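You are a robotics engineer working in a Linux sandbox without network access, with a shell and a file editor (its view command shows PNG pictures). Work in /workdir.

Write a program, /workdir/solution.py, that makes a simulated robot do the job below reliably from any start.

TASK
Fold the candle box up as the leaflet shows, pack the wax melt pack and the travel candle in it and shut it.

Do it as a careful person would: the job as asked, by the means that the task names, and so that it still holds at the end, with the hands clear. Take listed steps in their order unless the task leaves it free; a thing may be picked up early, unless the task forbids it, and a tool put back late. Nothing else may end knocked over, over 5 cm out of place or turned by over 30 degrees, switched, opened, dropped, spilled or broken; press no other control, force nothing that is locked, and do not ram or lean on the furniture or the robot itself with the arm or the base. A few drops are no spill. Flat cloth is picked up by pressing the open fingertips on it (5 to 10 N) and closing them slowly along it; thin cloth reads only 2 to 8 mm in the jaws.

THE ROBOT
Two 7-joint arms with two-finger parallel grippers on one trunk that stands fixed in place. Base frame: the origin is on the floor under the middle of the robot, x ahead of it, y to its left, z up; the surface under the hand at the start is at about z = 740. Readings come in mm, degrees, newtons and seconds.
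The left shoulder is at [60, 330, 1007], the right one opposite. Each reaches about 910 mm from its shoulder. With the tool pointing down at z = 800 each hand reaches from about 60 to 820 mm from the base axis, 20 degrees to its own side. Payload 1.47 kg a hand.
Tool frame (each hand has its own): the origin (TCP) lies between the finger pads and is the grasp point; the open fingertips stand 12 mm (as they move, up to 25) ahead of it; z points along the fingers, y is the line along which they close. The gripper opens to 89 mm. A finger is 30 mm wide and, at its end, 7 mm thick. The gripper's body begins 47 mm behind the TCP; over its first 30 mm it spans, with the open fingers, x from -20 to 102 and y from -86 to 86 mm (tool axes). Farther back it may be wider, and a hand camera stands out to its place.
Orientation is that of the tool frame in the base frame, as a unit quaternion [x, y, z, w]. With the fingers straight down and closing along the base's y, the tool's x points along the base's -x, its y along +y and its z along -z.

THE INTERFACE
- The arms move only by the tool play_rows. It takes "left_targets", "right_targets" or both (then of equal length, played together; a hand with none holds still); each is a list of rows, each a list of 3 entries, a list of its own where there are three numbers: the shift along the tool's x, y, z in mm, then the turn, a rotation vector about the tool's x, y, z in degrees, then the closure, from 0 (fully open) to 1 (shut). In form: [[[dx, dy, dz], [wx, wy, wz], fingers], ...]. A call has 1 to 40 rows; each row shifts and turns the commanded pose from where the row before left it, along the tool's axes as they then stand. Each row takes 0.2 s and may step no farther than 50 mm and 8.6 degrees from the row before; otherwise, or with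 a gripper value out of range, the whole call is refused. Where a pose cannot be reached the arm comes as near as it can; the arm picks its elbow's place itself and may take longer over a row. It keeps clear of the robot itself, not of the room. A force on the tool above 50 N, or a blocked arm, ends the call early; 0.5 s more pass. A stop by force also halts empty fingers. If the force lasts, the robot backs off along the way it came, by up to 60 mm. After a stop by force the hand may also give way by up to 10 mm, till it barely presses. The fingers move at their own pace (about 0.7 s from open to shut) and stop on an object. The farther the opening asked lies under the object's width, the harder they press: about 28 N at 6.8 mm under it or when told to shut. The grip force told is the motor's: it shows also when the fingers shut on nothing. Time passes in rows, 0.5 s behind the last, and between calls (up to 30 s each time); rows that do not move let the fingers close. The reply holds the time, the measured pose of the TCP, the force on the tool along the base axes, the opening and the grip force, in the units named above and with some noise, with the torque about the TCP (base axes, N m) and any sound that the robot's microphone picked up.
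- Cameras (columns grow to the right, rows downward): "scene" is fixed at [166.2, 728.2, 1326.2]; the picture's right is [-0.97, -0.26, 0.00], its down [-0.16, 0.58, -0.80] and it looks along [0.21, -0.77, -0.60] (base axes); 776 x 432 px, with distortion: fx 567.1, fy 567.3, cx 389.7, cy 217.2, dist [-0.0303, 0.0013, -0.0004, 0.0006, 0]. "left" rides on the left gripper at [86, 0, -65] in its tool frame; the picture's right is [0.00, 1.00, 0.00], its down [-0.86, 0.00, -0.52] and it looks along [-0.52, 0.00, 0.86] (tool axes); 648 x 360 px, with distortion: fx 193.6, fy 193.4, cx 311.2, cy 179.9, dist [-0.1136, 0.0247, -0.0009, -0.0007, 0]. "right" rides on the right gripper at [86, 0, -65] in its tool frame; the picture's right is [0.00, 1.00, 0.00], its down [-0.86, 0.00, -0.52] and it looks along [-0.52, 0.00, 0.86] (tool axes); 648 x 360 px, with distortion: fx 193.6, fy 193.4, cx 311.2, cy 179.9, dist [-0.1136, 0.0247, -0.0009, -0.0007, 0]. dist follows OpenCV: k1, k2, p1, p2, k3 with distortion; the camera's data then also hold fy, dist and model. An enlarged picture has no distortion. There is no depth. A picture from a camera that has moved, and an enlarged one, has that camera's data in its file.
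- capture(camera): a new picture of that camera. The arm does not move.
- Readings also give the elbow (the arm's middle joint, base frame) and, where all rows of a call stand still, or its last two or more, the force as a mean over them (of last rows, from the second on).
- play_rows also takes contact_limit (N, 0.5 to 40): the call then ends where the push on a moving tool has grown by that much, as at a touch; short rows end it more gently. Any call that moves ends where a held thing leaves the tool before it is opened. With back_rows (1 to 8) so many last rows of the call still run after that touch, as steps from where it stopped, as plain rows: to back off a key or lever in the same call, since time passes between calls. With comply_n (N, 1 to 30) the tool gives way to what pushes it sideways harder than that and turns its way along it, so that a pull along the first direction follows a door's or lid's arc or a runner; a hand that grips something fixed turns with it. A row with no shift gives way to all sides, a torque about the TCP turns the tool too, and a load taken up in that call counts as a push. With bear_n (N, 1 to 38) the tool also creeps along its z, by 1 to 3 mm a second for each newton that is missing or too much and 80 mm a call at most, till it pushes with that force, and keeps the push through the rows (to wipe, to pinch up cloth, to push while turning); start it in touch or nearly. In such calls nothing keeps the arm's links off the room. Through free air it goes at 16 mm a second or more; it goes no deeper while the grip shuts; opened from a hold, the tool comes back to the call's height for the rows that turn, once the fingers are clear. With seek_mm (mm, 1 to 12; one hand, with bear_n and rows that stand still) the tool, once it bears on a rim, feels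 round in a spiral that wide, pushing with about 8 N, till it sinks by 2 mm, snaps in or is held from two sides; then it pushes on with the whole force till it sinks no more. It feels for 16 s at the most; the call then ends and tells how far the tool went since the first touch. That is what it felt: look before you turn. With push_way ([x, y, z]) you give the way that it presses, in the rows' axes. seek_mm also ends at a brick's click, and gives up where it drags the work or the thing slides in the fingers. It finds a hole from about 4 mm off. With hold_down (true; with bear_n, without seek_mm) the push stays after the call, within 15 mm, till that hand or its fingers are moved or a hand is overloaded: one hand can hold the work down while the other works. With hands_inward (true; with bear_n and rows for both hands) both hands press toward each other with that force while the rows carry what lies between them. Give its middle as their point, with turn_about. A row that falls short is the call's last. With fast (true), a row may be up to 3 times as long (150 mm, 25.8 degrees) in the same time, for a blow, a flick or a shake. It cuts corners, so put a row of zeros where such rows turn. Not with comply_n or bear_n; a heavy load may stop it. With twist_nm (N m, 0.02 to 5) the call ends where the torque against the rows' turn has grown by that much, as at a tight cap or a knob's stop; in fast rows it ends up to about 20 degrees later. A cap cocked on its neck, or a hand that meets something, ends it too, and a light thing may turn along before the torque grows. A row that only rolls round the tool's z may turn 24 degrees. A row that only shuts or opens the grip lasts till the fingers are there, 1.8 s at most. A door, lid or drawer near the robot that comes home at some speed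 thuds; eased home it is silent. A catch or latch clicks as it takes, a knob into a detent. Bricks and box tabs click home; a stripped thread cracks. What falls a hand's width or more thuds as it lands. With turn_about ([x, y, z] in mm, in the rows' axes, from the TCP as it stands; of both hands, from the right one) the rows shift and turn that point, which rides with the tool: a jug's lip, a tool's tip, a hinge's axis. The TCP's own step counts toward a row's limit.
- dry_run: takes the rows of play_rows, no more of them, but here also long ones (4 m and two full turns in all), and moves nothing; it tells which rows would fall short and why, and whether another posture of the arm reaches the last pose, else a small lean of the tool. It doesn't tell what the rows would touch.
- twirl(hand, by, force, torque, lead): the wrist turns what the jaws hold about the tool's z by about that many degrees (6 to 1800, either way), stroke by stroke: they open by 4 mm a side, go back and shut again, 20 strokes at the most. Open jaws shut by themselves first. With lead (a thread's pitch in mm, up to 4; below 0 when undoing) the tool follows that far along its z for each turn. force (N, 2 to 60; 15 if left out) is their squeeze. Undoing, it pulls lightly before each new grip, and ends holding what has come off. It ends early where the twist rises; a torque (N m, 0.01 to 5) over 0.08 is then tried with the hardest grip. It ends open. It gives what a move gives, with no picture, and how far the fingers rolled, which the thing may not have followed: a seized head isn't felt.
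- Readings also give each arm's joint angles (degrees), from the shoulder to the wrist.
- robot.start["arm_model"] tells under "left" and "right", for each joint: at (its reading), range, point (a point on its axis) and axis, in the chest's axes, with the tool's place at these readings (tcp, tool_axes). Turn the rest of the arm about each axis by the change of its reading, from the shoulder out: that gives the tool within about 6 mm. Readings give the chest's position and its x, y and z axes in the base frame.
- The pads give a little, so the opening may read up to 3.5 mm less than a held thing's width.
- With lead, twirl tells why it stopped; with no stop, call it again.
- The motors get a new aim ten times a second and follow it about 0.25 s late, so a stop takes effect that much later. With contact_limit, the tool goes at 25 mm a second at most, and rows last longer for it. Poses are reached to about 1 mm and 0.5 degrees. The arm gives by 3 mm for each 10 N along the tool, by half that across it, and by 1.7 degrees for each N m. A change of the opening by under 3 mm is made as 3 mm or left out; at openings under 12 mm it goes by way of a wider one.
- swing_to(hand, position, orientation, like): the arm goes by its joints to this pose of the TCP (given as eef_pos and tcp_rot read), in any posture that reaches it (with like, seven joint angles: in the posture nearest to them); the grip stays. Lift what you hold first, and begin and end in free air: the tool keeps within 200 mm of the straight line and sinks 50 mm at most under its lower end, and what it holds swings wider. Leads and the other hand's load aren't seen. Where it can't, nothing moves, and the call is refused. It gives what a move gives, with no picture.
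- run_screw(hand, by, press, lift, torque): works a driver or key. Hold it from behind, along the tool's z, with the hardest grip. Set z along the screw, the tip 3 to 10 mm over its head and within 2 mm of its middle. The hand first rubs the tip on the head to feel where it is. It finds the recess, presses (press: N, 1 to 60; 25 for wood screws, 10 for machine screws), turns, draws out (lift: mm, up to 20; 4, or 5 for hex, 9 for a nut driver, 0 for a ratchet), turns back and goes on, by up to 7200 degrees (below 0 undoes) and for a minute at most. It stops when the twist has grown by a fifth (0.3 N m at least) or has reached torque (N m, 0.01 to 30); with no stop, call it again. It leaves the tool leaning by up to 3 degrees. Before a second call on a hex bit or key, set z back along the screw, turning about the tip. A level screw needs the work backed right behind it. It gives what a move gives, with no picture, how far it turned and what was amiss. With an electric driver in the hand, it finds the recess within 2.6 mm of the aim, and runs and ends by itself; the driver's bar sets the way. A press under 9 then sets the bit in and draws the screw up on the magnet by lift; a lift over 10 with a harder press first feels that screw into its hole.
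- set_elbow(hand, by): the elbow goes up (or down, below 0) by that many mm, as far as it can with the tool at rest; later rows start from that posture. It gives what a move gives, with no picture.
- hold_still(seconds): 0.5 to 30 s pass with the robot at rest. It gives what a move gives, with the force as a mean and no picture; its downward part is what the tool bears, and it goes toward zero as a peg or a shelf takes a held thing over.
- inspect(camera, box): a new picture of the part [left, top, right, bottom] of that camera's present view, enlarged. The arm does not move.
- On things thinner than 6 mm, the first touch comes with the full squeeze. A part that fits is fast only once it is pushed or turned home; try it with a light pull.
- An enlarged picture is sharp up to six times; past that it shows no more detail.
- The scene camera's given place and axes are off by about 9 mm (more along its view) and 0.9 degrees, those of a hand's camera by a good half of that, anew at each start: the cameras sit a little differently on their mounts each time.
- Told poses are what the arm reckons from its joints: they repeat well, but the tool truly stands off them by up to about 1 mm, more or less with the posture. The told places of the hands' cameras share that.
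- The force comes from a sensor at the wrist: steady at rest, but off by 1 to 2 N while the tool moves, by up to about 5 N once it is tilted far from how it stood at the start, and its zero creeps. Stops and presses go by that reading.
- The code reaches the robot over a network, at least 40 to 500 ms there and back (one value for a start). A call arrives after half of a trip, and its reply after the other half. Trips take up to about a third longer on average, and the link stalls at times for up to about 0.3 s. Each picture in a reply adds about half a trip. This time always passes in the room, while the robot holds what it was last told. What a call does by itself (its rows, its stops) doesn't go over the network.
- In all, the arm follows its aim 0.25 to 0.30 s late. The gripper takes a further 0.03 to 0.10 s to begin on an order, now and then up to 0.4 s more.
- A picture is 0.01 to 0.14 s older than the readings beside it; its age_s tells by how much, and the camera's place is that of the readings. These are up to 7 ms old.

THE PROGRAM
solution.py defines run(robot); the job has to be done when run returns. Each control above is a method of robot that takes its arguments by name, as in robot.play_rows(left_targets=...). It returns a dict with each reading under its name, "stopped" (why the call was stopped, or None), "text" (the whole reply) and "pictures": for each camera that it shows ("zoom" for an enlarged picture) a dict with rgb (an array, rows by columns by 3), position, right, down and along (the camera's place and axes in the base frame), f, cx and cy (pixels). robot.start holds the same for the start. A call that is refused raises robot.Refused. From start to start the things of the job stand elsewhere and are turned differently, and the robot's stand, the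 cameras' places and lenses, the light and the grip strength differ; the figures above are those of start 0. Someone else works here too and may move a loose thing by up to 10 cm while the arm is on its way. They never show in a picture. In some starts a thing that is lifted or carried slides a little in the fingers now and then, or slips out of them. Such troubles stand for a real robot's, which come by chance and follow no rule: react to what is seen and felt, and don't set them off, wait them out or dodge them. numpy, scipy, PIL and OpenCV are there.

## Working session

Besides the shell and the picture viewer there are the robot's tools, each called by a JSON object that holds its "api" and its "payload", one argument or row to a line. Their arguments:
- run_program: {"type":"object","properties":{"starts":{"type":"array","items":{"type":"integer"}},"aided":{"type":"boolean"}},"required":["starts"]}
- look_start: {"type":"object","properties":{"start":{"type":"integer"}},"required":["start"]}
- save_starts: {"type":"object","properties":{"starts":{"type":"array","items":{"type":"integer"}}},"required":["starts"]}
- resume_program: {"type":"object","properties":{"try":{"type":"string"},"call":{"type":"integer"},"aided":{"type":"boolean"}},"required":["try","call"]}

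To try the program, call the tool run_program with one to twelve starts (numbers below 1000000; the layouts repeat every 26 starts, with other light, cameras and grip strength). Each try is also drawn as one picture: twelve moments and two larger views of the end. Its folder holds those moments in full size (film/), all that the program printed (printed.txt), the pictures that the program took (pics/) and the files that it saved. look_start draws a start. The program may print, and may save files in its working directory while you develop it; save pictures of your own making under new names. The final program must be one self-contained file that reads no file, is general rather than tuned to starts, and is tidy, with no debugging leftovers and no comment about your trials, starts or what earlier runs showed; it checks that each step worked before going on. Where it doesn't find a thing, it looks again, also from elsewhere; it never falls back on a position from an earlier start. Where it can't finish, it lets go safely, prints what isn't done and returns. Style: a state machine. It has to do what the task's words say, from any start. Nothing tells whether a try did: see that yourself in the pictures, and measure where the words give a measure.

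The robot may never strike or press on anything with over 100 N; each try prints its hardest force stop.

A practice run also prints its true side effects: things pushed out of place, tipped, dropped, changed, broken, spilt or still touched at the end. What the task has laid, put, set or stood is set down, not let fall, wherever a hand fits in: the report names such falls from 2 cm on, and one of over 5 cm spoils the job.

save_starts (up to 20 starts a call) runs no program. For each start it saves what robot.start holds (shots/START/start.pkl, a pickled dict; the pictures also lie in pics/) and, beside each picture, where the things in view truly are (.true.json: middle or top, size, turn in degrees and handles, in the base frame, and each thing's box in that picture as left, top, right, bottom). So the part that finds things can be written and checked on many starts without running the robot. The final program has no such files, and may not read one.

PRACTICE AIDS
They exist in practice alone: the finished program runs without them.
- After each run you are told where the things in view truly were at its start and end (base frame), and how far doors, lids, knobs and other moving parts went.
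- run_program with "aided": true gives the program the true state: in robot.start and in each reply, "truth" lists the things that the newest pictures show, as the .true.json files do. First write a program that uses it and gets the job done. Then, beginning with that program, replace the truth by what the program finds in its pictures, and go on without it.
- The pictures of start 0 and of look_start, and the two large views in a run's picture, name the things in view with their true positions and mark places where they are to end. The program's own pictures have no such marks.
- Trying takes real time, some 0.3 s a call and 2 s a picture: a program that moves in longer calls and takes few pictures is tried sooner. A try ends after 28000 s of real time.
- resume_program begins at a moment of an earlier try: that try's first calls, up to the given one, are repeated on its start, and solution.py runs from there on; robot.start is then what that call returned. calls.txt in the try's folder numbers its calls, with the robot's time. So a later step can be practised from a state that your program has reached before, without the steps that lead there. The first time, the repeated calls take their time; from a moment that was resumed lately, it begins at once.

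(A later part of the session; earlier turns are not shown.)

```bash
cd /workdir; sed -n 1,470p src/p3_job.py
```

```text
# ---------------------------------------------------------------------------- the workbench

class Bench(Body):
    """The hands at the box: keeps track of it and turns box-frame places into waypoints."""

    def __init__(self, robot):
        super().__init__(robot)
        self.cameras = {}
        self.box = dict.fromkeys([*HINGES, "rise", "pitch"], 0.0)
        self.front, self.rear = self.hands
        self.places, self.packed = {}, []
        self.edge = self.cloths = self.region = self.snag = None

    def to_base(self, point):
        return vec(self.box["x"], self.box["y"], TABLE) + box_axes(self.box) @ point

    def to_box(self, point):
        return box_axes(self.box).T @ (point - self.to_base((0, 0, 0)))

    def along(self, *direction):
        return box_axes(self.box) @ direction

    def way(self, point, axes, width, offset=None):
        """The waypoint that has a point of the tool (else its tip's middle) at a point of the box."""
        offset = (0, 0, tip_depth(width)) if offset is None else offset
        return Way(self.to_base(point - axes @ offset),
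                   box_axes(self.box) @ axes * (1, self.box["mirror"], 1), closure(width))

    def pad_way(self, point, axes, width, side, x=0.0):
        """Likewise for the tip of the pad that lies toward one side."""
        return self.way(point, axes, width, (x, np.sign(axes[:, 1] @ side) * width / 2, tip_depth(width)))

    def pivoted(self, way, point, axis, angle):
        """A waypoint turned about a line of the box frame."""
        axes, centre = box_axes(self.box), self.to_base(point)
        spin = axes @ turn(axis, angle) @ axes.T
        return Way(centre + spin @ (way.position - centre), spin @ way.axes, way.closure)

    def tip(self, hand, x=0.0):
        return self.to_box(hand.position + hand.axes @ (x, 0, tip_depth(hand.width)))

    def push(self, hand):
        """The force that the hand exerts, in the box frame."""
        return -box_axes(self.box).T @ hand.force

    def view(self, hand, picture):
        if hand not in self.cameras:
            self.cameras[hand] = Camera(picture)
        return View(self.cameras[hand], picture, self.left.solids() + self.right.solids())

    def look(self, *hands):
        return [self.view(hand, self.call("capture", camera=hand.name)["pictures"][hand.name])
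                for hand in hands or self.hands]

    def step_back(self):
        """Lifts the hands that are in free air, for another view."""
        for hand in self.hands:
            if hand.position[2] > TABLE + 85:
                with suppress(Failed):
                    self.move(hand, hand.shifted(50 * UP))

    def locate(self, *forms, **loose):
        """Measures the box's place and the hinges named, which may be off by the degrees given.

        Of the forms given, it takes the one that matches best.
        """
        guesses = [{**self.box, **form} for form in forms] or [self.box]
        folded = [key for key in HINGES if any(guess[key] > 3 for guess in guesses)]
        spread = {"x": 12, "y": 12, "yaw": 6, "pitch": 0.3, "rise": 0.5, **dict.fromkeys(folded, 2.5), **loose}
        steps = {"x": 32, "y": 32, "yaw": 12, **{key: off for key, off in loose.items() if off > 5}}
        for _ in range(3):
            views = self.look()
            fit, guess = max(((fit_box(views, start, spread), guess) for guess in guesses
                              for start in (guess, match_box(views, guess, steps))),
                             key=lambda pair: np.divide(*pair[0].agreement.sum(axis=0) + (0, 30)))
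            self.last = fit
            matched, telling = fit.agreement.sum(axis=0)
            if matched > 0.6 * telling and max(fit.doubt[key] for key in ("x", "y", "yaw")) < 1:
                self.box = {**guess, **{key: fit.box[key] for key in ("x", "y", "yaw", *loose)}}
                return views
            self.step_back()
        raise Failed("the box was not to be made out")

    def end_of(self, hand):
        """The sign of Y on the side from which a hand comes."""
        return -1 if hand is self.front else 1

    def side_hands(self, place):
        """The hands for the near and the far side of a box at this place, so that the arms do not cross."""
        beyond = place["y"] - 200 * box_axes({**self.box, **place})[1, 0]
        return self.hands[::-1] if beyond > 0 else self.hands

    def unpacked(self):
        return [item for item in (WAX, CANDLE) if item.name not in self.packed]

    def item_corners(self):
        """The corners of the items that were seen on the table."""
        return [corner for item in self.unpacked() if item.name in self.places
                for corner in placed(item.shape, self.places[item.name])]

    def clear_stretch(self):
        """A y at which a finger has room beside the far edge."""
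        things = [self.to_box(corner)[:2] for corner in self.item_corners()]

        def room(y):
            return min([40] + [np.linalg.norm(thing - (-122, y)) for thing in things]) - abs(y - 5) / 20
        return max(range(-40, 46, 5), key=room)

    def work_place(self, best, nearest_edge, half_width):
        """Where to work on the box: between the cloths, at the best x that edge and items allow."""
        mirror = self.box["mirror"]
        nearest_item = min((x for x, _, _ in self.item_corners()), default=np.inf)
        least, most = np.add(self.cloths, (325, -225) if mirror > 0 else (222, -302))
        return {"x": max(self.edge + nearest_edge, min(best, nearest_item - half_width - 10)),
                "y": min(max(0, least), most), "yaw": 90.0 + 90 * mirror}

    def hold(self, hand, point, axes, force, height=2 * HALF):
        """Keeps a point pressed down with the shut fingers, and looks whether it is the right one."""
        self.move(hand, *(self.way((*point, height + z), axes, 0) for z in (55, 20, 9, 4)))
        self.bear(hand, force, -UP, stay=True)
        self.require(self.push(hand)[2] < -force / 2, "the holding hand found nothing to press on")
        self.locate()
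        self.require(np.linalg.norm(self.tip(hand)[:2] - point) < 12, "the box has moved")

    def stand_on(self, hand, force, sideways):
        """Keeps a hand pressed down, its arm eased till it pushes sideways only as much as given."""
        self.bear(hand, force, -UP, stay=True)
        for _ in range(4):
            excess = self.push(hand)[:2] - sideways
            if np.linalg.norm(excess) < 1.5:
                break
            self.bear(hand, force, -UP, 1.0, stay=True, shift=self.along(*-excess / 1.2, 0))

    def pinch(self, hand, way, thickness=2 * HALF):
        """Shuts the fingers and makes sure of what is between them."""
        self.move(hand, way._replace(closure=1.0))
        self.check_pinch(hand, thickness)

    def check_pinch(self, hand, thickness=2 * HALF):
        self.require(thickness - 1.5 < hand.width < thickness + 2,
                     f"the {hand.name} hand's fingers are {hand.width:.1f} mm apart, not {thickness:.1f}")

    def feel(self, hand, way_at, depth, direction, force, stiffness):
        """Goes deeper or back along a line till the hand pushes with about this force."""
        idle = self.push(hand) @ direction
        for _ in range(6):
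            self.move(hand, *[way_at(depth)] * 2, step=4)
            missing = force - (self.push(hand) @ direction - idle)
            if abs(missing) < 1.2:
                return depth
            depth += np.clip(missing / stiffness, -4, 4)
        raise Failed("the finger did not find its touch")

    def let_go(self):
        """Sets down what is held, opens the fingers and takes both hands away, upward."""
        for hand in self.hands:
            hand.aim_where_it_is()
            try:
                if hand.width > 40 and closure(hand.width) < hand.aim.closure - 0.02:
                    self.move(hand, hand.shifted(-70 * UP), contact_limit=3, step=4)
                if hand.position[2] < TABLE + 200:
                    width = min(hand.width + 12, OPEN) if hand.width > 1 else 0
                    self.move(hand, *[hand.shifted(width=width)] * 3)
                    self.move(hand, hand.shifted(-45 * hand.axes[:, 2]), step=12)
                self.rise(180, hand)
            except Failed as trouble:
                print(f"The {hand.name} hand could not draw back fully: {trouble}.")


def lid_frame(back, lid=0.0):
    """The lid's hinge, the direction along the lid and its inner face's normal."""
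    angle = back + lid
    return (vec(0, FLOOR_Y + WALL * cosd(back), HALF + WALL * sind(back)),
            vec(0, cosd(angle), sind(angle)), vec(0, -sind(angle), cosd(angle)))


def lid_point(back, lid, x, along, inward):
    hinge, direction, normal = lid_frame(back, lid)
    return hinge + x * X + along * direction + inward * normal


# ---------------------------------------------------------------------------- the job

class Job(Bench):
    """The states: each is a method that returns the name of the next one."""

    TRIES = 4
    AFTER_TROUBLE = {"free_blank": "check_snag", "fold_front_wall": "check_front_wall", "tuck_wings": "check_lid",
                     "raise_lid": "check_lid", "tuck_flap": "check_lid", "press_lid": "check_lid"}

    def run(self, state="survey"):
        tries = Counter()
        while state != "done":
            tries[state] += 1
            if tries[state] > self.TRIES * (3 if state.startswith(("check", "make")) else 1):
                print(f"Not done: {state.replace('_', ' ')} and the steps after it.")
                return
            try:
                if state != "survey":
                    Rehearsal(self).plan(state)
                state = getattr(self, state)()
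            except Failed as trouble:
                print(f"{state}: {trouble}.")
                self.let_go()
                state = self.AFTER_TROUBLE.get(state, state)
        print("The box is folded, packed and shut.")

    # -- finding things

    def survey(self):
        """Finds the blank and the items, and from the blank's views how the cameras sit."""
        pictures = self.readings.get("pictures") or {}
        at_start = all(hand.name in pictures for hand in self.hands)
        sights = [[self.view(hand, pictures[hand.name]) for hand in self.hands] if at_start else self.look()]
        for swivel in (175, 270, 175, 90, 175, 270):
            match, x, y, _ = find_blank(sights[-1])
            self.spread_hands(*((x, y) if match > 0.4 else (440, 60)), swivel)
            sights = sights[-2:] + [self.look()]
            if len(sights) == 3 and swivel == 270 and self.calibrate(sum(sights, [])):
                break
        else:
            raise Failed("the blank was not found")
        views = sum(sights, [])
        mirror = self.box["mirror"] = 1 if cosd(self.box["yaw"]) < 0 else -1
        self.front, self.rear = self.hands[::mirror]
        self.edge, right, left = work_area(views, self.box)
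        self.cloths, self.snag = (right, left), find_snag(views, self.box)
        self.right.chain.side_room = 506 - (left + right) / 2
        x, y = PLAN[..., 0], PLAN[..., 1]
        self.region = (x > self.edge) & (x < self.edge + 400) & (y > right - 80) & (y < left + 100)
        for item in (WAX, CANDLE):
            place = find_item(item, views, self.region)
            if place:
                self.places[item.name] = place
        return "crease_near_side"

    def spread_hands(self, x, y, swivel):
        """Poses both hands over a spot, their cameras turned so far from the robot by way of inboard."""
        ahead, apart, height = {90: (0, 190, 260), 175: (45, 165, 220), 270: (0, 120, 160)}[swivel]
        self.approach({hand: Way(vec(max(x, 420) + ahead, min(y, 90) + side * apart, TABLE + height),
                                 tool(180 + side * swivel), 0.0)
                       for hand, side in zip(self.hands, (1, -1))})

    def calibrate(self, views):
        """Fits the blank and both cameras' mounts to views of it; tells whether they all agree."""
        cameras = list(self.cameras.values())
        for camera in cameras:
            camera.error[:] = 0
        match, x, y, yaw = find_blank(views)
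        guess = {**self.box, "x": x, "y": y, "yaw": yaw, "mirror": 1}
        fit = fit_box(views, guess, {"x": 20, "y": 20, "yaw": 6}, cameras, (14, 12, 9, 6, 4, 3, 3))
        self.box = fit.box
        return match > 0.3 and len(fit.agreement) > 4 and all(a > 0.6 * b for a, b in fit.agreement)

    # -- leaflet, step 2: the sides

    def crease_near_side(self):
        """Holds the near side flat and lifts the rest, so that the side then stands off the table."""
        holder, hand = self.side_hands(self.box)
        y, camera = self.clear_stretch(), 90 * self.end_of(hand)
        holding, axes = tool(camera, 12, -camera / 2), tool(camera, 4, 180)
        self.approach({holder: self.way((88, y, 110), holding, 0), hand: self.way((-85, y, 110), axes, 70)})
        self.locate(near=8)
        self.hold(holder, (88, y), holding, 25)
        self.box.update(rise=max(self.box["near"], 0), near=0.0)
        for _ in range(3):
            self.lift_far_edge(hand, axes, y)
            self.box["rise"] = 12.0
            self.locate(rise=8)
            if self.box["rise"] > 7:
                self.rise(100, holder)
                self.box.update(near=self.box["rise"], rise=0.0)
                return "fold_near_side"
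        self.box.update(near=self.box["rise"], rise=0.0)
        raise Failed("the blank's far edge slid off the finger")

    def lift_far_edge(self, hand, axes, y):
        """Presses a pad against the far edge and takes it along, upward, by friction."""
        length = 2 * FLOOR_X + SIDE

        def at(radius, height, angle=0.0):
            point = (FLOOR_X - radius * cosd(angle), y, height + radius * sind(angle))
            return self.pad_way(point, axes, 70, -X)
        low = max(self.box["rise"] - 1.0, 0) if self.box["rise"] > 2 else 0
        self.move(hand, *(at(length + 8, z, low) for z in (45, 15, 6, 6)))
        height = 0 if low else -self.feel(hand, lambda depth: at(length + 8, -depth), -1, -UP, 2.5, 3.3)
        radius = length - self.feel(hand, lambda depth: at(length - depth, height, low), 4, X, 7.5, 1.3)
        self.move(hand, *(at(radius, height, angle) for angle in np.linspace(low, 36, 12)))
        self.wait(1.5)
        self.move(hand, *(at(radius, height, angle) for angle in (32, 28, 24, 20)),
                  at(length + 18, height, 20), self.way((-90, y, 135), axes, 70))

    def fold_near_side(self):
        hand, holder = self.side_hands(self.box)
        self.fold_side("near", 1, hand, holder, 30 * self.end_of(hand))
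        return "crease_far_side" if self.snag is None else "free_blank"

    def near_wall(self, end, height, width):
        """A hand astride the near wall, its camera toward one end."""
        lean = 90 - self.box["near"] - 2
        point = vec(FLOOR_X, -10 * end, HALF) + height * vec(sind(lean), 0, cosd(lean))
        return self.way(point, tool(90 * end, lean, 0), width)

    def free_blank(self):
        """Pinches the cloth in which the blank's end is caught, and draws the blank out of it.

        A fold of the blank may hold the cloth back; the cloth is then led off it sideways.
        """
        left, right = self.hands
        end = self.end_of(left)
        wall, caught = partial(self.near_wall, -end), self.to_box(self.snag)

        def over_cloth(height, width):
            return self.way(caught + height * UP, tool(90 * end, 12, 90 * end), width)

        def slide_blank(shift, **options):
            before = right.position
            reply = self.move(right, right.shifted(shift), **options)
            self.box["x"], self.box["y"] = (self.to_base((0, 0, 0)) + right.position - before)[:2]
            return reply["stopped"]
        self.approach({left: over_cloth(120, 60), right: wall(100, 30)})
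        self.locate()
        caught = self.to_box(self.snag)
        self.move(left, over_cloth(45, 60))
        self.move(left, over_cloth(5, 60), contact_limit=6, step=4)
        height = self.tip(left)[2]
        self.move(left, *(over_cloth(height - sink, width) for sink, width in enumerate(np.linspace(48, 0, 4))))
        self.move(left, over_cloth(height + 10, 0), step=2)
        self.require(left.width > 1, "the cloth is not in the fingers")
        for behind in (75, 35, 110, None):
            self.locate()
            self.move(right, *(wall(z, 30) for z in (100, 70, 45, 30, 14)))
            self.pinch(right, right.aim)
            line = self.along(*unit(caught - (FLOOR_X, 0, 0)))
            held = slide_blank(self.snag - 115 * line - self.to_base(caught), contact_limit=11, step=5)
            self.check_pinch(right)
            if not held or behind is None:
                break
            spot = vec(-54 * np.sign(caught[0]), caught[1] - end * behind, 0)
            sideways, slack = self.along(*unit(caught - spot)), self.snag - self.to_base(caught)
            slide_blank(slack - 0.8 * np.linalg.norm(slack) * sideways, step=10)
            self.move(right, *[wall(14, 30)] * 2, wall(100, 30))
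            self.move(right, *(self.way(spot + z * UP, tool(-90 * end, 15, -90 * end), 0) for z in (100, 40, 14, 9)))
            self.bear(right, 22, -UP, stay=True)
            pinching = left.aim
            self.move(left, left.shifted(80 * sideways), contact_limit=15, step=5)
            self.move(left, pinching, step=15)
            self.rise(100, right)
        self.play({left: [left.shifted(width=50)] * 2, right: [right.shifted(width=30)] * 2})
        self.rise(130, left, right)
        self.require(not held, "the cloth did not come off the blank")
        return "crease_far_side"

    def check_snag(self):
        """Looks anew where a cloth lies on the blank."""
        views = []
        for swivel in (175, 270):
            self.spread_hands(self.box["x"], self.box["y"], swivel)
            views += self.look()
        self.locate(near=8)
        self.snag = find_snag(views, self.box)
        return "crease_far_side" if self.snag is None else "free_blank"

    def crease_far_side(self):
        """Slides the blank by its near wall into free room, then lifts it off the held far side."""
        goal = self.work_place(400, 90, 112)
        hand, holder = self.side_hands(goal)
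        end = self.end_of(holder)
        holding, spot, wall = tool(90 * end, 30, 180), (-86, 25 * end), partial(self.near_wall, end)
        self.approach({hand: wall(100, 30), holder: self.way((-70, 110 * end, 130), tool(90 * end, 10, 180), 0)})
        self.locate()
        self.move(hand, *(wall(height, 30) for height in (70, 45, 30, 17)))
        self.pinch(hand, hand.aim)
        self.box.update(goal)
        self.play({hand: divide(hand.aim, wall(17, 0), 16),
                   holder: divide(holder.aim, self.way((-85, 60 * end, 110), tool(90 * end, 25, 180), 0), 16)})
        self.check_pinch(hand)
        self.locate()
        self.hold(holder, spot, holding, 22)
        grip = hand.aim

        def lifted(*angles):
            return [self.pivoted(grip, (-FLOOR_X, 0, HALF), -Y, angle) for angle in angles]
        self.move(hand, *lifted(*range(4, 39, 2)))
        self.wait(2)
        self.check_pinch(hand)
        self.move(hand, *lifted(*range(34, 13, -4)))
        self.move(holder, self.way((-85, 40 * end, 100), holding, 0))
        self.rise(100, holder)
        self.move(hand, *lifted(10, 6, 3, 0), *[grip._replace(closure=closure(30))] * 2, wall(100, 30))
        self.box["far"] = 15.0
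        return "fold_far_side"

    def fold_far_side(self):
        holder, hand = self.side_hands(self.work_place(400, 90, 112))
        self.fold_side("far", -1, hand, holder, self.clear_stretch())
        return "fold_front_ears"

    def fold_side(self, name, side, hand, holder, y):
        """Runs a slanted pad under the side's edge and folds it well past upright, as it springs back."""
        outward, slant, width, bite = side * X, 30, 22, 11
        end = self.end_of(hand)
        camera = -90 * side * end
        axes, holding = tool(camera, slant, 90 - 90 * side), tool(camera, 15, 90 + 90 * side)
        ramp = -axes[:, 2]
        lowest = 1 + PAD_THICKNESS * sind(slant)

        def beside(height):
            return self.pad_way((side * (FLOOR_X + SIDE + 7), y, height), axes, width, outward)

        def under(angle):
            across = cosd(angle) * outward + sind(angle) * UP
            edge = (vec(side * FLOOR_X, y, HALF) + SIDE * across
                    + HALF * (sind(angle) * outward - cosd(angle) * UP))
            if angle < 90 - slant:
                return self.pad_way(edge - ramp * min(bite, (edge[2] - lowest) / cosd(slant)), axes, width, outward)
            return self.pad_way(edge - bite * across, axes, width, outward)
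        spot = (-side * 32, y - end * 10)
        self.approach({hand: beside(100), holder: self.way((*spot, 100), holding, 0)})
        self.locate(**{name: 8})
        self.hold(holder, spot, holding, 30)
        self.move(hand, beside(55), beside(20), beside(10), beside(lowest))
        self.move(hand, *map(under, np.linspace(12, 133, 28)), step=5)
        self.wait(9)
        self.move(hand, *map(under, np.linspace(133, 62, 10)))
        self.move(hand, hand.shifted(self.along(*25 * ramp)))
        self.rise(110, hand, holder)
        self.box[name] = 77.0
        self.locate(**{name: 12})
        self.require(self.box[name] > 65, f"the {name} side stands at only {self.box[name]:.0f} degrees")

    # -- leaflet, step 3: the ears

    def fold_front_ears(self):
        self.fold_ears("front", -1, self.front, self.rear)
        return "fold_back_ears"

    def fold_back_ears(self):
        self.fold_ears("back", 1, self.rear, self.front)
        return "fold_front_wall"

    def fold_ears(self, name, end, hand, holder):
        """Pinches each ear from above and turns it about its hinge."""
        holding, spot = tool(-90 * end, 10, -90 * end), (0, -end * 128)

        def ear(side, angle, width, height=20, out=0):
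            across = cosd(angle) * end * Y - sind(angle) * side * X
            point = vec(side * (FLOOR_X + out), end * EAR_Y, height) + 32 * across
            return self.way(point, frame(-UP, side * across), width)
        self.approach({holder: self.way((*spot, 110), holding, 0), hand: ear(1, 0, 30, 110)})
        self.locate()
        self.hold(holder, spot, holding, 18)
        for wall, side in (("near", 1), ("far", -1)):
            if self.box[f"{wall} {name} ear"] > 45:
                continue
            self.move(hand, *(ear(side, 0, 30, height, 6) for height in (90, 55, 40, 28, 20)))
            self.pinch(hand, ear(side, 0, 0))
            self.move(hand, *(ear(side, angle, 0) for angle in np.linspace(0, 142, 20)[1:]))
            self.wait(5)
            self.check_pinch(hand)
            self.box[f"{wall} {name} ear"] = 83.0
            self.move(hand, *(ear(side, angle, 0) for angle in np.linspace(142, 80, 9)[1:]),
                      *[ear(side, 80, 24)] * 3, ear(side, 80, 24, 90))
        self.rise(110, holder)

    # -- leaflet, steps 4 and 5: the front wall, rolled in over the ears

    def fold_front_wall(self):
```

```bash
cd /workdir; sed -n 470,915p src/p3_job.py
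```

```text
    def fold_front_wall(self):
        """Raises the front flap with a finger, rolls it over the ears and presses its tabs home."""
        front, rear = self.front, self.rear
        gripping, x = tool(90, 18, 90), -33

        def wall(lift, width, out=0):
            return self.way((FLOOR_X + out, 12, 9.6 + lift), gripping, width)

        def finger(x, y, z, lean, side, back=0.0):
            return self.way((x, y, z), tool(180, lean, -90), 0, (0, side, tip_depth(0) - back))

        def heading(angle):
            return vec(-cosd(angle), sind(angle))

        def raising(angle, shift):
            point = (vec(shift - FLOOR_Y, HALF) + 87.3 * heading(angle) + HALF * heading(angle - 90)
                     - 15 * heading(max(angle, 60)))
            return finger(np.interp(angle, (45, 85), (20, x)), *point, np.interp(angle, (60, 90), (30, 15)), 13, 8.5)

        def rolling(angle, radius, *tool_point):
            point = (vec(-63, 40.3) + WALL_TOP * heading(min(angle, 140)) + radius * heading(angle)
                     + HALF * heading(angle - 90))
            return finger(x, *point, *tool_point)
        self.approach({front: finger(20, -170, 90, 30, 6.5), rear: wall(100, 30, 5)})
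        self.locate()
        self.move(rear, wall(100, 30, 5), wall(45, 30, 5), wall(28, 30, 5), wall(14, 30, 4), wall(0, 30, 4))
        self.pinch(rear, wall(0, 0))
        self.box["near"] = 88.0
        self.locate()
        grip = rear.aim

        def lifted(height):
            return grip._replace(position=grip.position + height * UP)
        if self.box["front"] < 30:
            self.move(rear, lifted(58), step=15)
            self.check_pinch(rear)
            self.move(front, finger(20, -170, 30, 30, 6.5))
            self.move(front, raising(22, -28), raising(22, -7), step=8)
            self.play({rear: [lifted(height) for height in (40, 20, 0)],
                       front: [raising(22, shift) for shift in (-6, -3, 1)]}, step=8)
        self.move(rear, lifted(-7))
        if self.box["inner"] < 40:
            self.move(front, *(raising(angle, 1) for angle in np.linspace(22, 90, 18)))
            self.move(front, *(rolling(angle, 27, np.interp(angle, (110, 170), (15, 0)), 6.5)
                               for angle in range(110, 181, 10)), step=3)
        else:
            self.move(front, finger(x, -66, 90, 0, -6.5), finger(x, -66, 60, 0, -6.5))
            self.move(front, finger(x, -66, 38, 0, -6.5), finger(x, -38, 38, 0, -6.5), step=2.5)
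        self.move(front, rolling(184, 22, 0, -6.5),
                  *(rolling(angle, radius, 0, -6.5) for angle, radius in ((195, 24), (210, 27), (225, 31), (233, 35))),
                  step=2.5)
        self.move(front, *(rolling(angle, radius, 0, -13, 8.5)
                           for angle, radius in ((245, 25), (258, 25), (270, 25), (282, 26))), step=2)
        self.move(front, *[finger(x, -50, 4.5, 0, 0)] * 3, step=3)
        self.bear(front, 13, self.along(0, -1, 0))
        self.stand_on(front, 32, (0, -4))
        self.move(rear, *[rear.shifted(width=26)] * 3, rear.shifted(75 * UP, 26))
        self.box.update(WALL_LOCKED, top=60, inner=118)
        self.box["x"], self.box["y"] = self.to_base((0, self.tip(front)[1] + 44, 0))[:2]
        pressing = tool(130, 30, 40)
        self.approach({rear: self.way((65, -30, 110), pressing, 0)})
        self.locate()
        self.move(rear, *(self.way((50, FRONT_MIDDLE - 3, z), pressing, 0) for z in (85, 65, 52)))
        for force in (20, 32, 38):
            heard = self.bear(rear, force, -UP)["text"]
            if "click" in heard or self.tip(rear)[2] < 38:
                break
        self.move(rear, rear.shifted(50 * UP), step=12)
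        self.move(front, front.shifted(self.along(0, 12, 18)), step=4)
        self.rise(130, front, rear)
        return "check_front_wall"

    def check_front_wall(self):
        """Looks whether the front wall stays up by itself."""
        self.approach({self.rear: self.way((0, 130, 170), tool(90), OPEN),
                       self.front: self.way((20, -100, 130), tool(180), OPEN)})
        self.locate(WALL_LOCKED, WALL_CURLED, WALL_RAISED, WALL_FLAT, front=5)
        return "crease_lid" if self.box["front"] > 80 else "fold_front_wall"

    # -- leaflet, steps 6 and 7: the back wall, the wings and the flap

    def crease_lid(self):
        """Tips the box forward by its front wall, so that the other hand can pinch the lid's parts."""
        front, rear = self.front, self.rear
        foot, rest = (0, -65, 0), 50

        def tipped(way, tilt):
            return self.pivoted(way, foot, X, tilt)

        def wall(width, tilt=0, lift=0):
            return tipped(self.way((20, FRONT_MIDDLE, 16 + lift), tool(180), width), tilt)

        def wing(side, width, tilt, back, fold=0, away=0, lead=0):
            hinge, along, normal = lid_frame(back)
            across = cosd(fold) * side * X + sind(fold) * normal
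            slant = 10 if side < 0 else 2
            shaft = cosd(slant) * along + sind(slant) * across
            point = hinge + side * LID_X * X + 80 * along + 22 * across + away * shaft + lead * (normal + along / 3)
            return tipped(self.way(point, frame(-shaft, -side * across), width), tilt)

        def flap(width, tilt, back, fold=0, away=0):
            hinge, along, normal = lid_frame(back)
            shaft = cosd(fold) * along + sind(fold) * normal
            return tipped(self.way(hinge + LID * along + (8 + away) * shaft, frame(-shaft, -X), width), tilt)

        def together(*stations):
            moments = np.vstack([np.linspace(a, b, 7)[1:] for a, b in zip(stations, stations[1:])])
            self.play({front: [wall(0, tilt) for tilt in moments[:, 0]],
                       rear: [wing(-1, 0, tilt, back, fold, 0, lead) for tilt, back, fold, lead in moments]})

        def take(way_at):
            """Pinches a panel, coming from beyond its edge; way_at takes the opening and the distance."""
            self.move(rear, way_at(60, 10), step=20)
            self.move(rear, *[way_at(0, 0)] * 3)
            self.check_pinch(rear)
        self.approach({rear: self.way((0, 260, 240), tool(90), 60)})
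        self.approach({front: wall(34, 0, 110)})
        self.locate(**{key: 12 for key in ("back", "near wing", "far wing", "flap") if self.box[key] > 3})
        self.move(front, *(wall(34, 0, lift) for lift in (60, 36, 24, 12, 0)))
        self.pinch(front, front.aim, 9.4)
        self.box.update(self.work_place(440, 130, 95))
        back, fold = self.box["back"], self.box["far wing"]
        tilt = 45 - back / 2
        self.move(front, *divide(front.aim, wall(0), 6), *(wall(0, angle) for angle in np.linspace(0, tilt, 10)))
        self.check_pinch(front, 9.4)
        self.approach({rear: wing(-1, 60, tilt, back, fold, 90)})
        take(lambda width, away: wing(-1, width, tilt, back, fold, away))
        self.box["back"] = 46.0
        together((tilt, back, fold, 0), (25, max(back, 20), fold, 5), (5, 55, fold, 7), (5, 92, fold, 7))
        self.wait(5)
        together((5, 92, fold, 7), (20, rest, fold, 0))
        for side, name in ((-1, "far wing"), (1, "near wing")):
            fold = self.box[name]
            if side > 0:
                self.approach({rear: wing(side, 60, 20, rest, fold, 90)})
                take(lambda width, away: wing(1, width, 20, rest, fold, away))
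            self.box[name] = 51.0
            self.move(rear, *(wing(side, 0, 20, rest, angle) for angle in np.linspace(fold, 96, 15)[1:]))
            self.check_pinch(rear)
            self.move(rear, *(wing(side, 0, 20, rest, angle) for angle in np.linspace(96, 51, 8)[1:]),
                      *[wing(side, 30, 20, rest, 51)] * 3, wing(side, 30, 20, rest, 51, 90))
        fold = self.box["flap"]
        self.move(rear, flap(60, 20, rest, fold, 55))
        take(lambda width, away: flap(width, 20, rest, fold, away))
        tilts = np.linspace(20, 0, 6)[1:]
        self.play({front: [wall(0, tilt) for tilt in tilts],
                   rear: [flap(0, tilt, rest, max(fold, 20 - tilt)) for tilt in tilts]})
        self.move(front, *[wall(34)] * 3, wall(34, 0, 60), self.way((20, -220, 150), tool(180), 34))
        self.box["flap"] = 54.0
        self.move(rear, *(flap(0, 0, *pair) for pair in np.linspace((rest, max(fold, 20)), (22, 100), 14)))
        self.wait(2)
        self.check_pinch(rear)
        self.move(rear, *(flap(0, 0, *pair) for pair in np.linspace((22, 100), (rest, 54), 9)),
                  *[flap(40, 0, rest, 54)] * 3, flap(40, 0, rest, 54, 70))
        self.rise(260, rear)
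        self.locate(back=10, lid=8)
        self.require(self.box["back"] > 30, "the back wall's fold did not take")
        return "make_room" if self.in_the_way() else self.packing_step()

    # -- packing

    def packing_step(self):
        return ("pack_wax", "pack_candle", "tuck_wings")[len(self.packed)]

    def grasp_of(self, item):
        """Where in the box frame an item was last seen, and where the camera of the hand that takes it points."""
        place = self.places[item.name]
        across = self.box["mirror"] * (place["yaw"] - self.box["yaw"]) + 90
        camera = item.camera + (across - item.camera + 90) % 180 - 90 if item is WAX else item.camera
        return self.to_box(vec(place["x"], place["y"], TABLE))[:2], camera

    def free_place(self):
        """The nearest place at which the box leaves room to take the next item, or else to shut it."""
        if not self.unpacked():
            return self.work_place(450, 130, 0)
        item, (right, left) = self.unpacked()[0], self.cloths
        if item.name not in self.places or np.abs(self.grasp_of(item)[0]).max() < FLOOR_X + 20:
            return self.box
        spot, camera = self.grasp_of(item)
        gripper = np.array([gripper_balls(*self.way((*spot, z), tool(camera), 80)[:2]) for z in (8, 35, 60)])
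        card = np.vstack([point for solid in box_solids(self.box) for point in np.linspace(solid[1:], solid[:-1], 4)])
        shifts = [vec(x, y, 0) for x, y in product((0, -20, -40), range(-80, 81, 20)) if x == y == 0 or (
            self.box["x"] + x > self.edge + 90 and right + 180 < self.box["y"] + y < left - 150)]
        x, y, _ = min(shifts, key=lambda shift: np.linalg.norm(shift) / 100 + crowding(
            gripper, np.c_[card + shift, np.full(len(card), 5)]))
        return {"x": self.box["x"] + x, "y": self.box["y"] + y}

    def in_the_way(self):
        place = self.free_place()
        return np.hypot(place["x"] - self.box["x"], place["y"] - self.box["y"]) > 19

    def aside(self, hand):
        """Where a hand waits, out of the other's way and with the box in view."""
        return self.way((0, -220, 180) if hand is self.front else (0, 260, 220), tool(180), OPEN)

    def make_room(self):
        """Slides the box by its front wall."""
        front = self.front

        def wall(width, height):
            return self.way((34, FRONT_MIDDLE, height), tool(180), width)
        self.approach({self.rear: self.aside(self.rear)})
        self.approach({front: wall(28, 125)})
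        self.locate()
        self.move(front, *(wall(28, height) for height in (76, 52, 40, 28, 20)))
        self.pinch(front, front.aim, 9.4)
        self.box.update(self.free_place())
        self.move(front, wall(0, 20), step=10)
        self.move(front, *[wall(28, 20)] * 3, wall(28, 110))
        return self.packing_step()

    def pack_wax(self):
        return self.pack(WAX)

    def pack_candle(self):
        return self.pack(CANDLE)

    def seek(self, item, *hands):
        """Looks for an item near where it was; if need be all over, from higher up and with both cameras."""
        last = self.places.get(item.name)
        near = last is None or np.hypot(PLAN[..., 0] - last["x"], PLAN[..., 1] - last["y"]) < 140
        for region in (self.region & near, self.region, self.region):
            place = find_item(item, self.look(*hands), region)
            if place:
                self.places[item.name] = place
                return
            self.step_back()
            hands = self.hands
        raise Failed(f"the {item.name} was not found")

    def pack(self, item):
        """Carries an item, low over the table and round the raised lid, to its slot."""
        firm, slack, low, carry = item.width - 4, item.width + 6, 8, 56

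        def at(spot, height, camera, width):
            return self.way((*spot, height), tool(camera), width, (0, 0, tip_depth(item.width)))

        def check_hold(trouble):
            self.require(abs(hand.width - item.width) < 2.5, f"the {item.name} {trouble}")
        if item.name not in self.places:
            self.seek(item)
        spot, camera = self.grasp_of(item)
        hand = self.rear if spot[1] > 0 else self.front
        self.approach({self.other(hand): self.aside(self.other(hand))})
        self.approach({hand: at(spot, 185, camera, 80)})
        self.locate()
        for height in (90, 45, 42):
            self.seek(item, hand)
            if self.in_the_way():
                self.rise(185, hand)
                return "make_room"
            before, (spot, camera) = spot, self.grasp_of(item)
            self.require(height == 90 or np.linalg.norm(spot - before) < 15, f"the {item.name} has moved")
            outside = np.abs(spot).max() > FLOOR_X
            wide = 80 if outside else item.width + 12
            self.move(hand, at(spot, height, camera, wide))
        self.move(hand, at(spot, low, camera, wide), contact_limit=8, step=5)
        self.require(self.tip(hand)[2] < 20, f"a finger landed on the {item.name}")
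        self.move(hand, *[at(spot, low, camera, firm)] * 4)
        self.move(hand, at(spot, carry, camera, firm), step=13)
        check_hold("is not in the fingers")
        start = hand.aim
        self.locate()
        route = [at(item.slot, carry, item.camera, firm)]
        if spot[1] > 50:
            route[:0] = [at((min(spot[0], -165), spot[1]), carry, camera, firm),
                         *(at(point, carry, item.camera, firm) for point in ((-155, 50), (-110, item.slot[1])))]
        self.move(hand, *route)
        check_hold("slipped out")
        self.move(hand, at(item.slot, low - 2, item.camera, firm), contact_limit=3, step=4)
        if self.tip(hand)[2] > 22:
            self.move(hand, *route[::-1], start)
            self.require(False, f"the {item.name} did not reach the box's floor")
        self.move(hand, *[hand.shifted(width=slack)] * 3)
        self.move(hand, at(item.slot, 70, item.camera, slack), step=20)
        self.move(hand, at(item.slot, 120, item.camera, OPEN))
        self.check_packed(item, hand)
        self.rise(200, hand)
        self.packed.append(item.name)
        return "make_room" if self.in_the_way() else self.packing_step()

    def check_packed(self, item, hand):
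        place = find_item(item, self.look(hand), self.region, TABLE + 2 * HALF)
        self.require(place, f"the {item.name} is not to be seen in the box")
        self.places[item.name] = place
        reach = np.abs([self.to_box(corner) for corner in placed(item.shape, place)]).max(axis=0)
        self.require(reach[0] < FLOOR_X + 4 and reach[1] < FLOOR_Y + 4, f"the {item.name} is not in the box")

    # -- leaflet, step 8: shutting

    def on_lid(self, back, lid, squeeze, lean, gap=-1.0):
        """The rear hand with one finger on the lid's back and the other beside the far wing."""
        point = lid_point(back, lid, 15 + squeeze, 86, -HALF - gap)
        return self.pad_way(point, turn(X, -lean) @ tool(90, 15, 180), 80, X, -PAD_HALF_WIDTH)

    def tuck_wings(self):
        """Swings the lid over and holds both wings in while they enter between the sides."""
        front, rear = self.front, self.rear
        holding = turn(X, 35) @ tool(180)

        def at_wing(opening, x, inward=18, along=76):
            return self.way(lid_point(90, 90 - opening, x, along, inward), turn(X, 15) @ tool(180, 25, 0), 0,
                            (PAD_HALF_WIDTH, 0, tip_depth(0)))

        def behind(y, z):
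            way = self.on_lid(self.box["back"], self.box["lid"], -19, 50, 25)
            return way._replace(position=way.position + self.along(0, y, z))
        self.approach({rear: self.way((0, 270, 230), tool(90), 80)})
        self.approach({front: self.way((45, -58, 130), holding, 0), rear: behind(70, 90)})
        self.locate(back=8, lid=8)
        self.hold(front, (45, -57), holding, 10, 46)
        back, lid = self.box["back"], self.box["lid"]
        self.move(rear, behind(70, 20), behind(0, 0))
        self.move(rear, self.on_lid(back, lid, -19, 50, 0), step=8)
        self.move(rear, *(self.on_lid(angle, lid, -19, lean, 0) for angle, lean in np.linspace((back, 50), (92, 44), 14)),
                  *(self.on_lid(92, angle, -19, 44, 0) for angle in np.linspace(lid, 38, 7)), self.on_lid(92, 38, -19, 44))
        self.move(front, self.way((60, -80, 65), holding, 0), self.way((125, -80, 80), holding, 0))
        self.rise(90, front)
        self.move(front, at_wing(52, 105), at_wing(52, 94), at_wing(52, 83))
        self.play({rear: [self.on_lid(92, 38, squeeze, 44) for squeeze in (-12, -6, 0, 0)],
                   front: [at_wing(52, 62.5 - squeeze) for squeeze in (-12, -6, 0, 0)]}, step=3)
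        openings = np.linspace(46, 26, 9)
        self.play({rear: [self.on_lid(91, 89 - opening, 0, min(44, opening + 2)) for opening in openings],
                   front: [at_wing(opening, 62.5) for opening in openings]}, step=4)
        self.play({rear: [self.on_lid(91, 63, -15, 28)], front: [at_wing(26, 80)]}, step=4)
        self.move(front, at_wing(26, 110), at_wing(26, 110, -70, 130))
        self.move(rear, self.on_lid(91, 63, -18, 28), *[self.on_lid(91, 69, -18, 22)] * 3, step=4)
        self.wait(6)
        self.move(rear, rear.shifted(self.along(-6, 4, 12)), step=3)
        self.move(rear, rear.shifted(self.along(-10, 30, 50)))
        return "check_lid"

    def check_lid(self):
        """Looks along the front wall and from behind how far the box is shut, and names the step that is due."""
        self.approach({self.front: self.way((35, -58, 130), tool(180), OPEN),
                       self.rear: self.way((-70, 130, 190), tool(135), OPEN)})
        self.locate(SPRUNG_OPEN, WINGS_IN, FLAP_OUTSIDE, FLAP_IN, back=8, lid=8, flap=5)
        back, lid, flap = (self.box[key] for key in ("back", "lid", "flap"))
        overhang = -FLOOR_Y - lid_point(back, lid, 0, LID + FLAP * cosd(flap), FLAP * sind(flap))[1]
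        if self.box["near wing"] < 80:
            return "tuck_wings"
        if back + lid < 163:
            return "tuck_flap"
        if overhang > 4.5:
            return "raise_lid"
        return "press_lid" if back + lid < 176 else "done"

    def at_back(self, y, z=36):
        """The rear hand with a fingertip's edge behind the box."""
        return self.way((0, y, z), tool(90, 30, 90), 0, FINGER_EDGE)

    def raise_lid(self):
        """Lifts the lid by its flap, so that the flap can swing over the front wall."""
        front, rear = self.front, self.rear

        def under_flap(y, z):
            return self.way((0, y, z), tool(180, 40, -90), 0, (0, PAD_THICKNESS, tip_depth(0)))
        self.approach({front: under_flap(-110, 120), rear: self.at_back(120, 130)})
        self.locate()
        self.play({rear: [self.at_back(110, 110), self.at_back(85)],
                   front: [under_flap(-105, 90), under_flap(-95, 24)]})
        self.play({rear: [self.at_back(65)], front: [under_flap(-68, 24)]}, step=5)
        self.move(front, under_flap(-68, 49), step=3)
        self.play({rear: [self.at_back(85)], front: [under_flap(-95, 49)]}, step=8)
        self.rise(130, front, rear)
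        return "check_lid"

    def tuck_flap(self):
        """Folds the flap in with a fingertip on its face, which then takes it down behind the front wall."""
        front, rear = self.front, self.rear
        _, ahead, level = lid_point(self.box["back"], self.box["lid"], 0, LID, 0)

        def at_flap(y, z):
            return self.way((0, y, z), tool(-90, 5, 90), 0, FINGER_EDGE)
        self.approach({front: at_flap(-100, 150), rear: self.at_back(120, 130)})
        self.locate()
        self.play({rear: [self.at_back(110, 110), self.at_back(85)],
                   front: [at_flap(-100, 130), at_flap(-88, level - 9)]})
        self.move(rear, self.at_back(61), step=4)
        self.move(front, at_flap(ahead - 22, level - 9), step=5)
        self.play({front: [at_flap(ahead + y, level - z) for y, z in ((-14, 12), (-8, 14), (-2, 15), (-2, 15))],
                   rear: [self.at_back(y) for y in (59, 55, 50, 50)]}, step=2)
        self.bear(rear, 11, self.along(0, -1, 0), 1.6, stay=True)
        self.move(front, at_flap(ahead - 2, 60), step=1.5)
        self.require(self.push(front)[2] > -12, "the flap has landed on the front wall")
        self.move(front, *[at_flap(ahead - 2, 42)] * 2, step=1.5)
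        flap, back = (self.tip(hand, FINGER_EDGE[0])[1] for hand in (front, rear))
        self.play({front: [at_flap(flap - 4, 44), at_flap(flap - 14, 48)],
                   rear: [self.at_back(back + 12), self.at_back(back + 25)]}, step=4)
        self.rise(130, front, rear)
        self.box["x"], self.box["y"] = self.to_base((0, back - 65, 0))[:2]
        return "check_lid"

    def press_lid(self):
        """Presses the lid down till it lies level with the walls."""
        def at(height):
            return self.way((0, -33, height), tool(-90), 0)
        self.approach({self.front: at(100)})
        self.move(self.front, at(65))
        self.move(self.front, at(39.5), step=3)
        self.wait(8)
        self.move(self.front, at(50), step=3)
        self.rise(140, self.front)
        return "check_lid"


class Rehearsal(Job):
    """Goes through a state without the robot, to learn the waypoints that follow each approach."""

    def __init__(self, job):
        vars(self).update(copy.deepcopy(vars(job), {id(job.robot): None, id(job.cameras): None}))
        self.job = job

    def plan(self, state):
        self.script = self.job.script = []
        getattr(self, state)()

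    def play(self, paths, approaching=(), **options):
        for ways in zip(*paths.values()):
            for hand, way in zip(paths, ways):
                hand.aim = way
                self.readings[hand.name + "_eef_pos"] = way.position
                self.readings[hand.name + "_tcp_rot"] = Rotation.from_matrix(way.axes).as_quat()
            self.script.append(Moment({hand.name: hand.aim for hand in self.hands}, approaching))
        return {"text": "", "stopped": "contact_limit" in options}

    def approach(self, hovers):
        self.play({hand: [hover] for hand, hover in hovers.items()}, [hand.name for hand in hovers])

    def feel(self, hand, way_at, depth, *_):
        return depth

    def seek(self, item, *hands):
        self.places.setdefault(item.name, {"x": self.edge + 320, "y": self.box["y"], "z": TABLE, "yaw": 0.0})

    def tip(self, hand, x=0.0):
        return self.to_box(hand.aim.position + hand.aim.axes @ (x, 0, tip_depth(0)))

    def skip(self, *_, **__):
        return []

    wait = require = look = locate = check_packed = skip


def run(robot):
    Job(robot).run()
```

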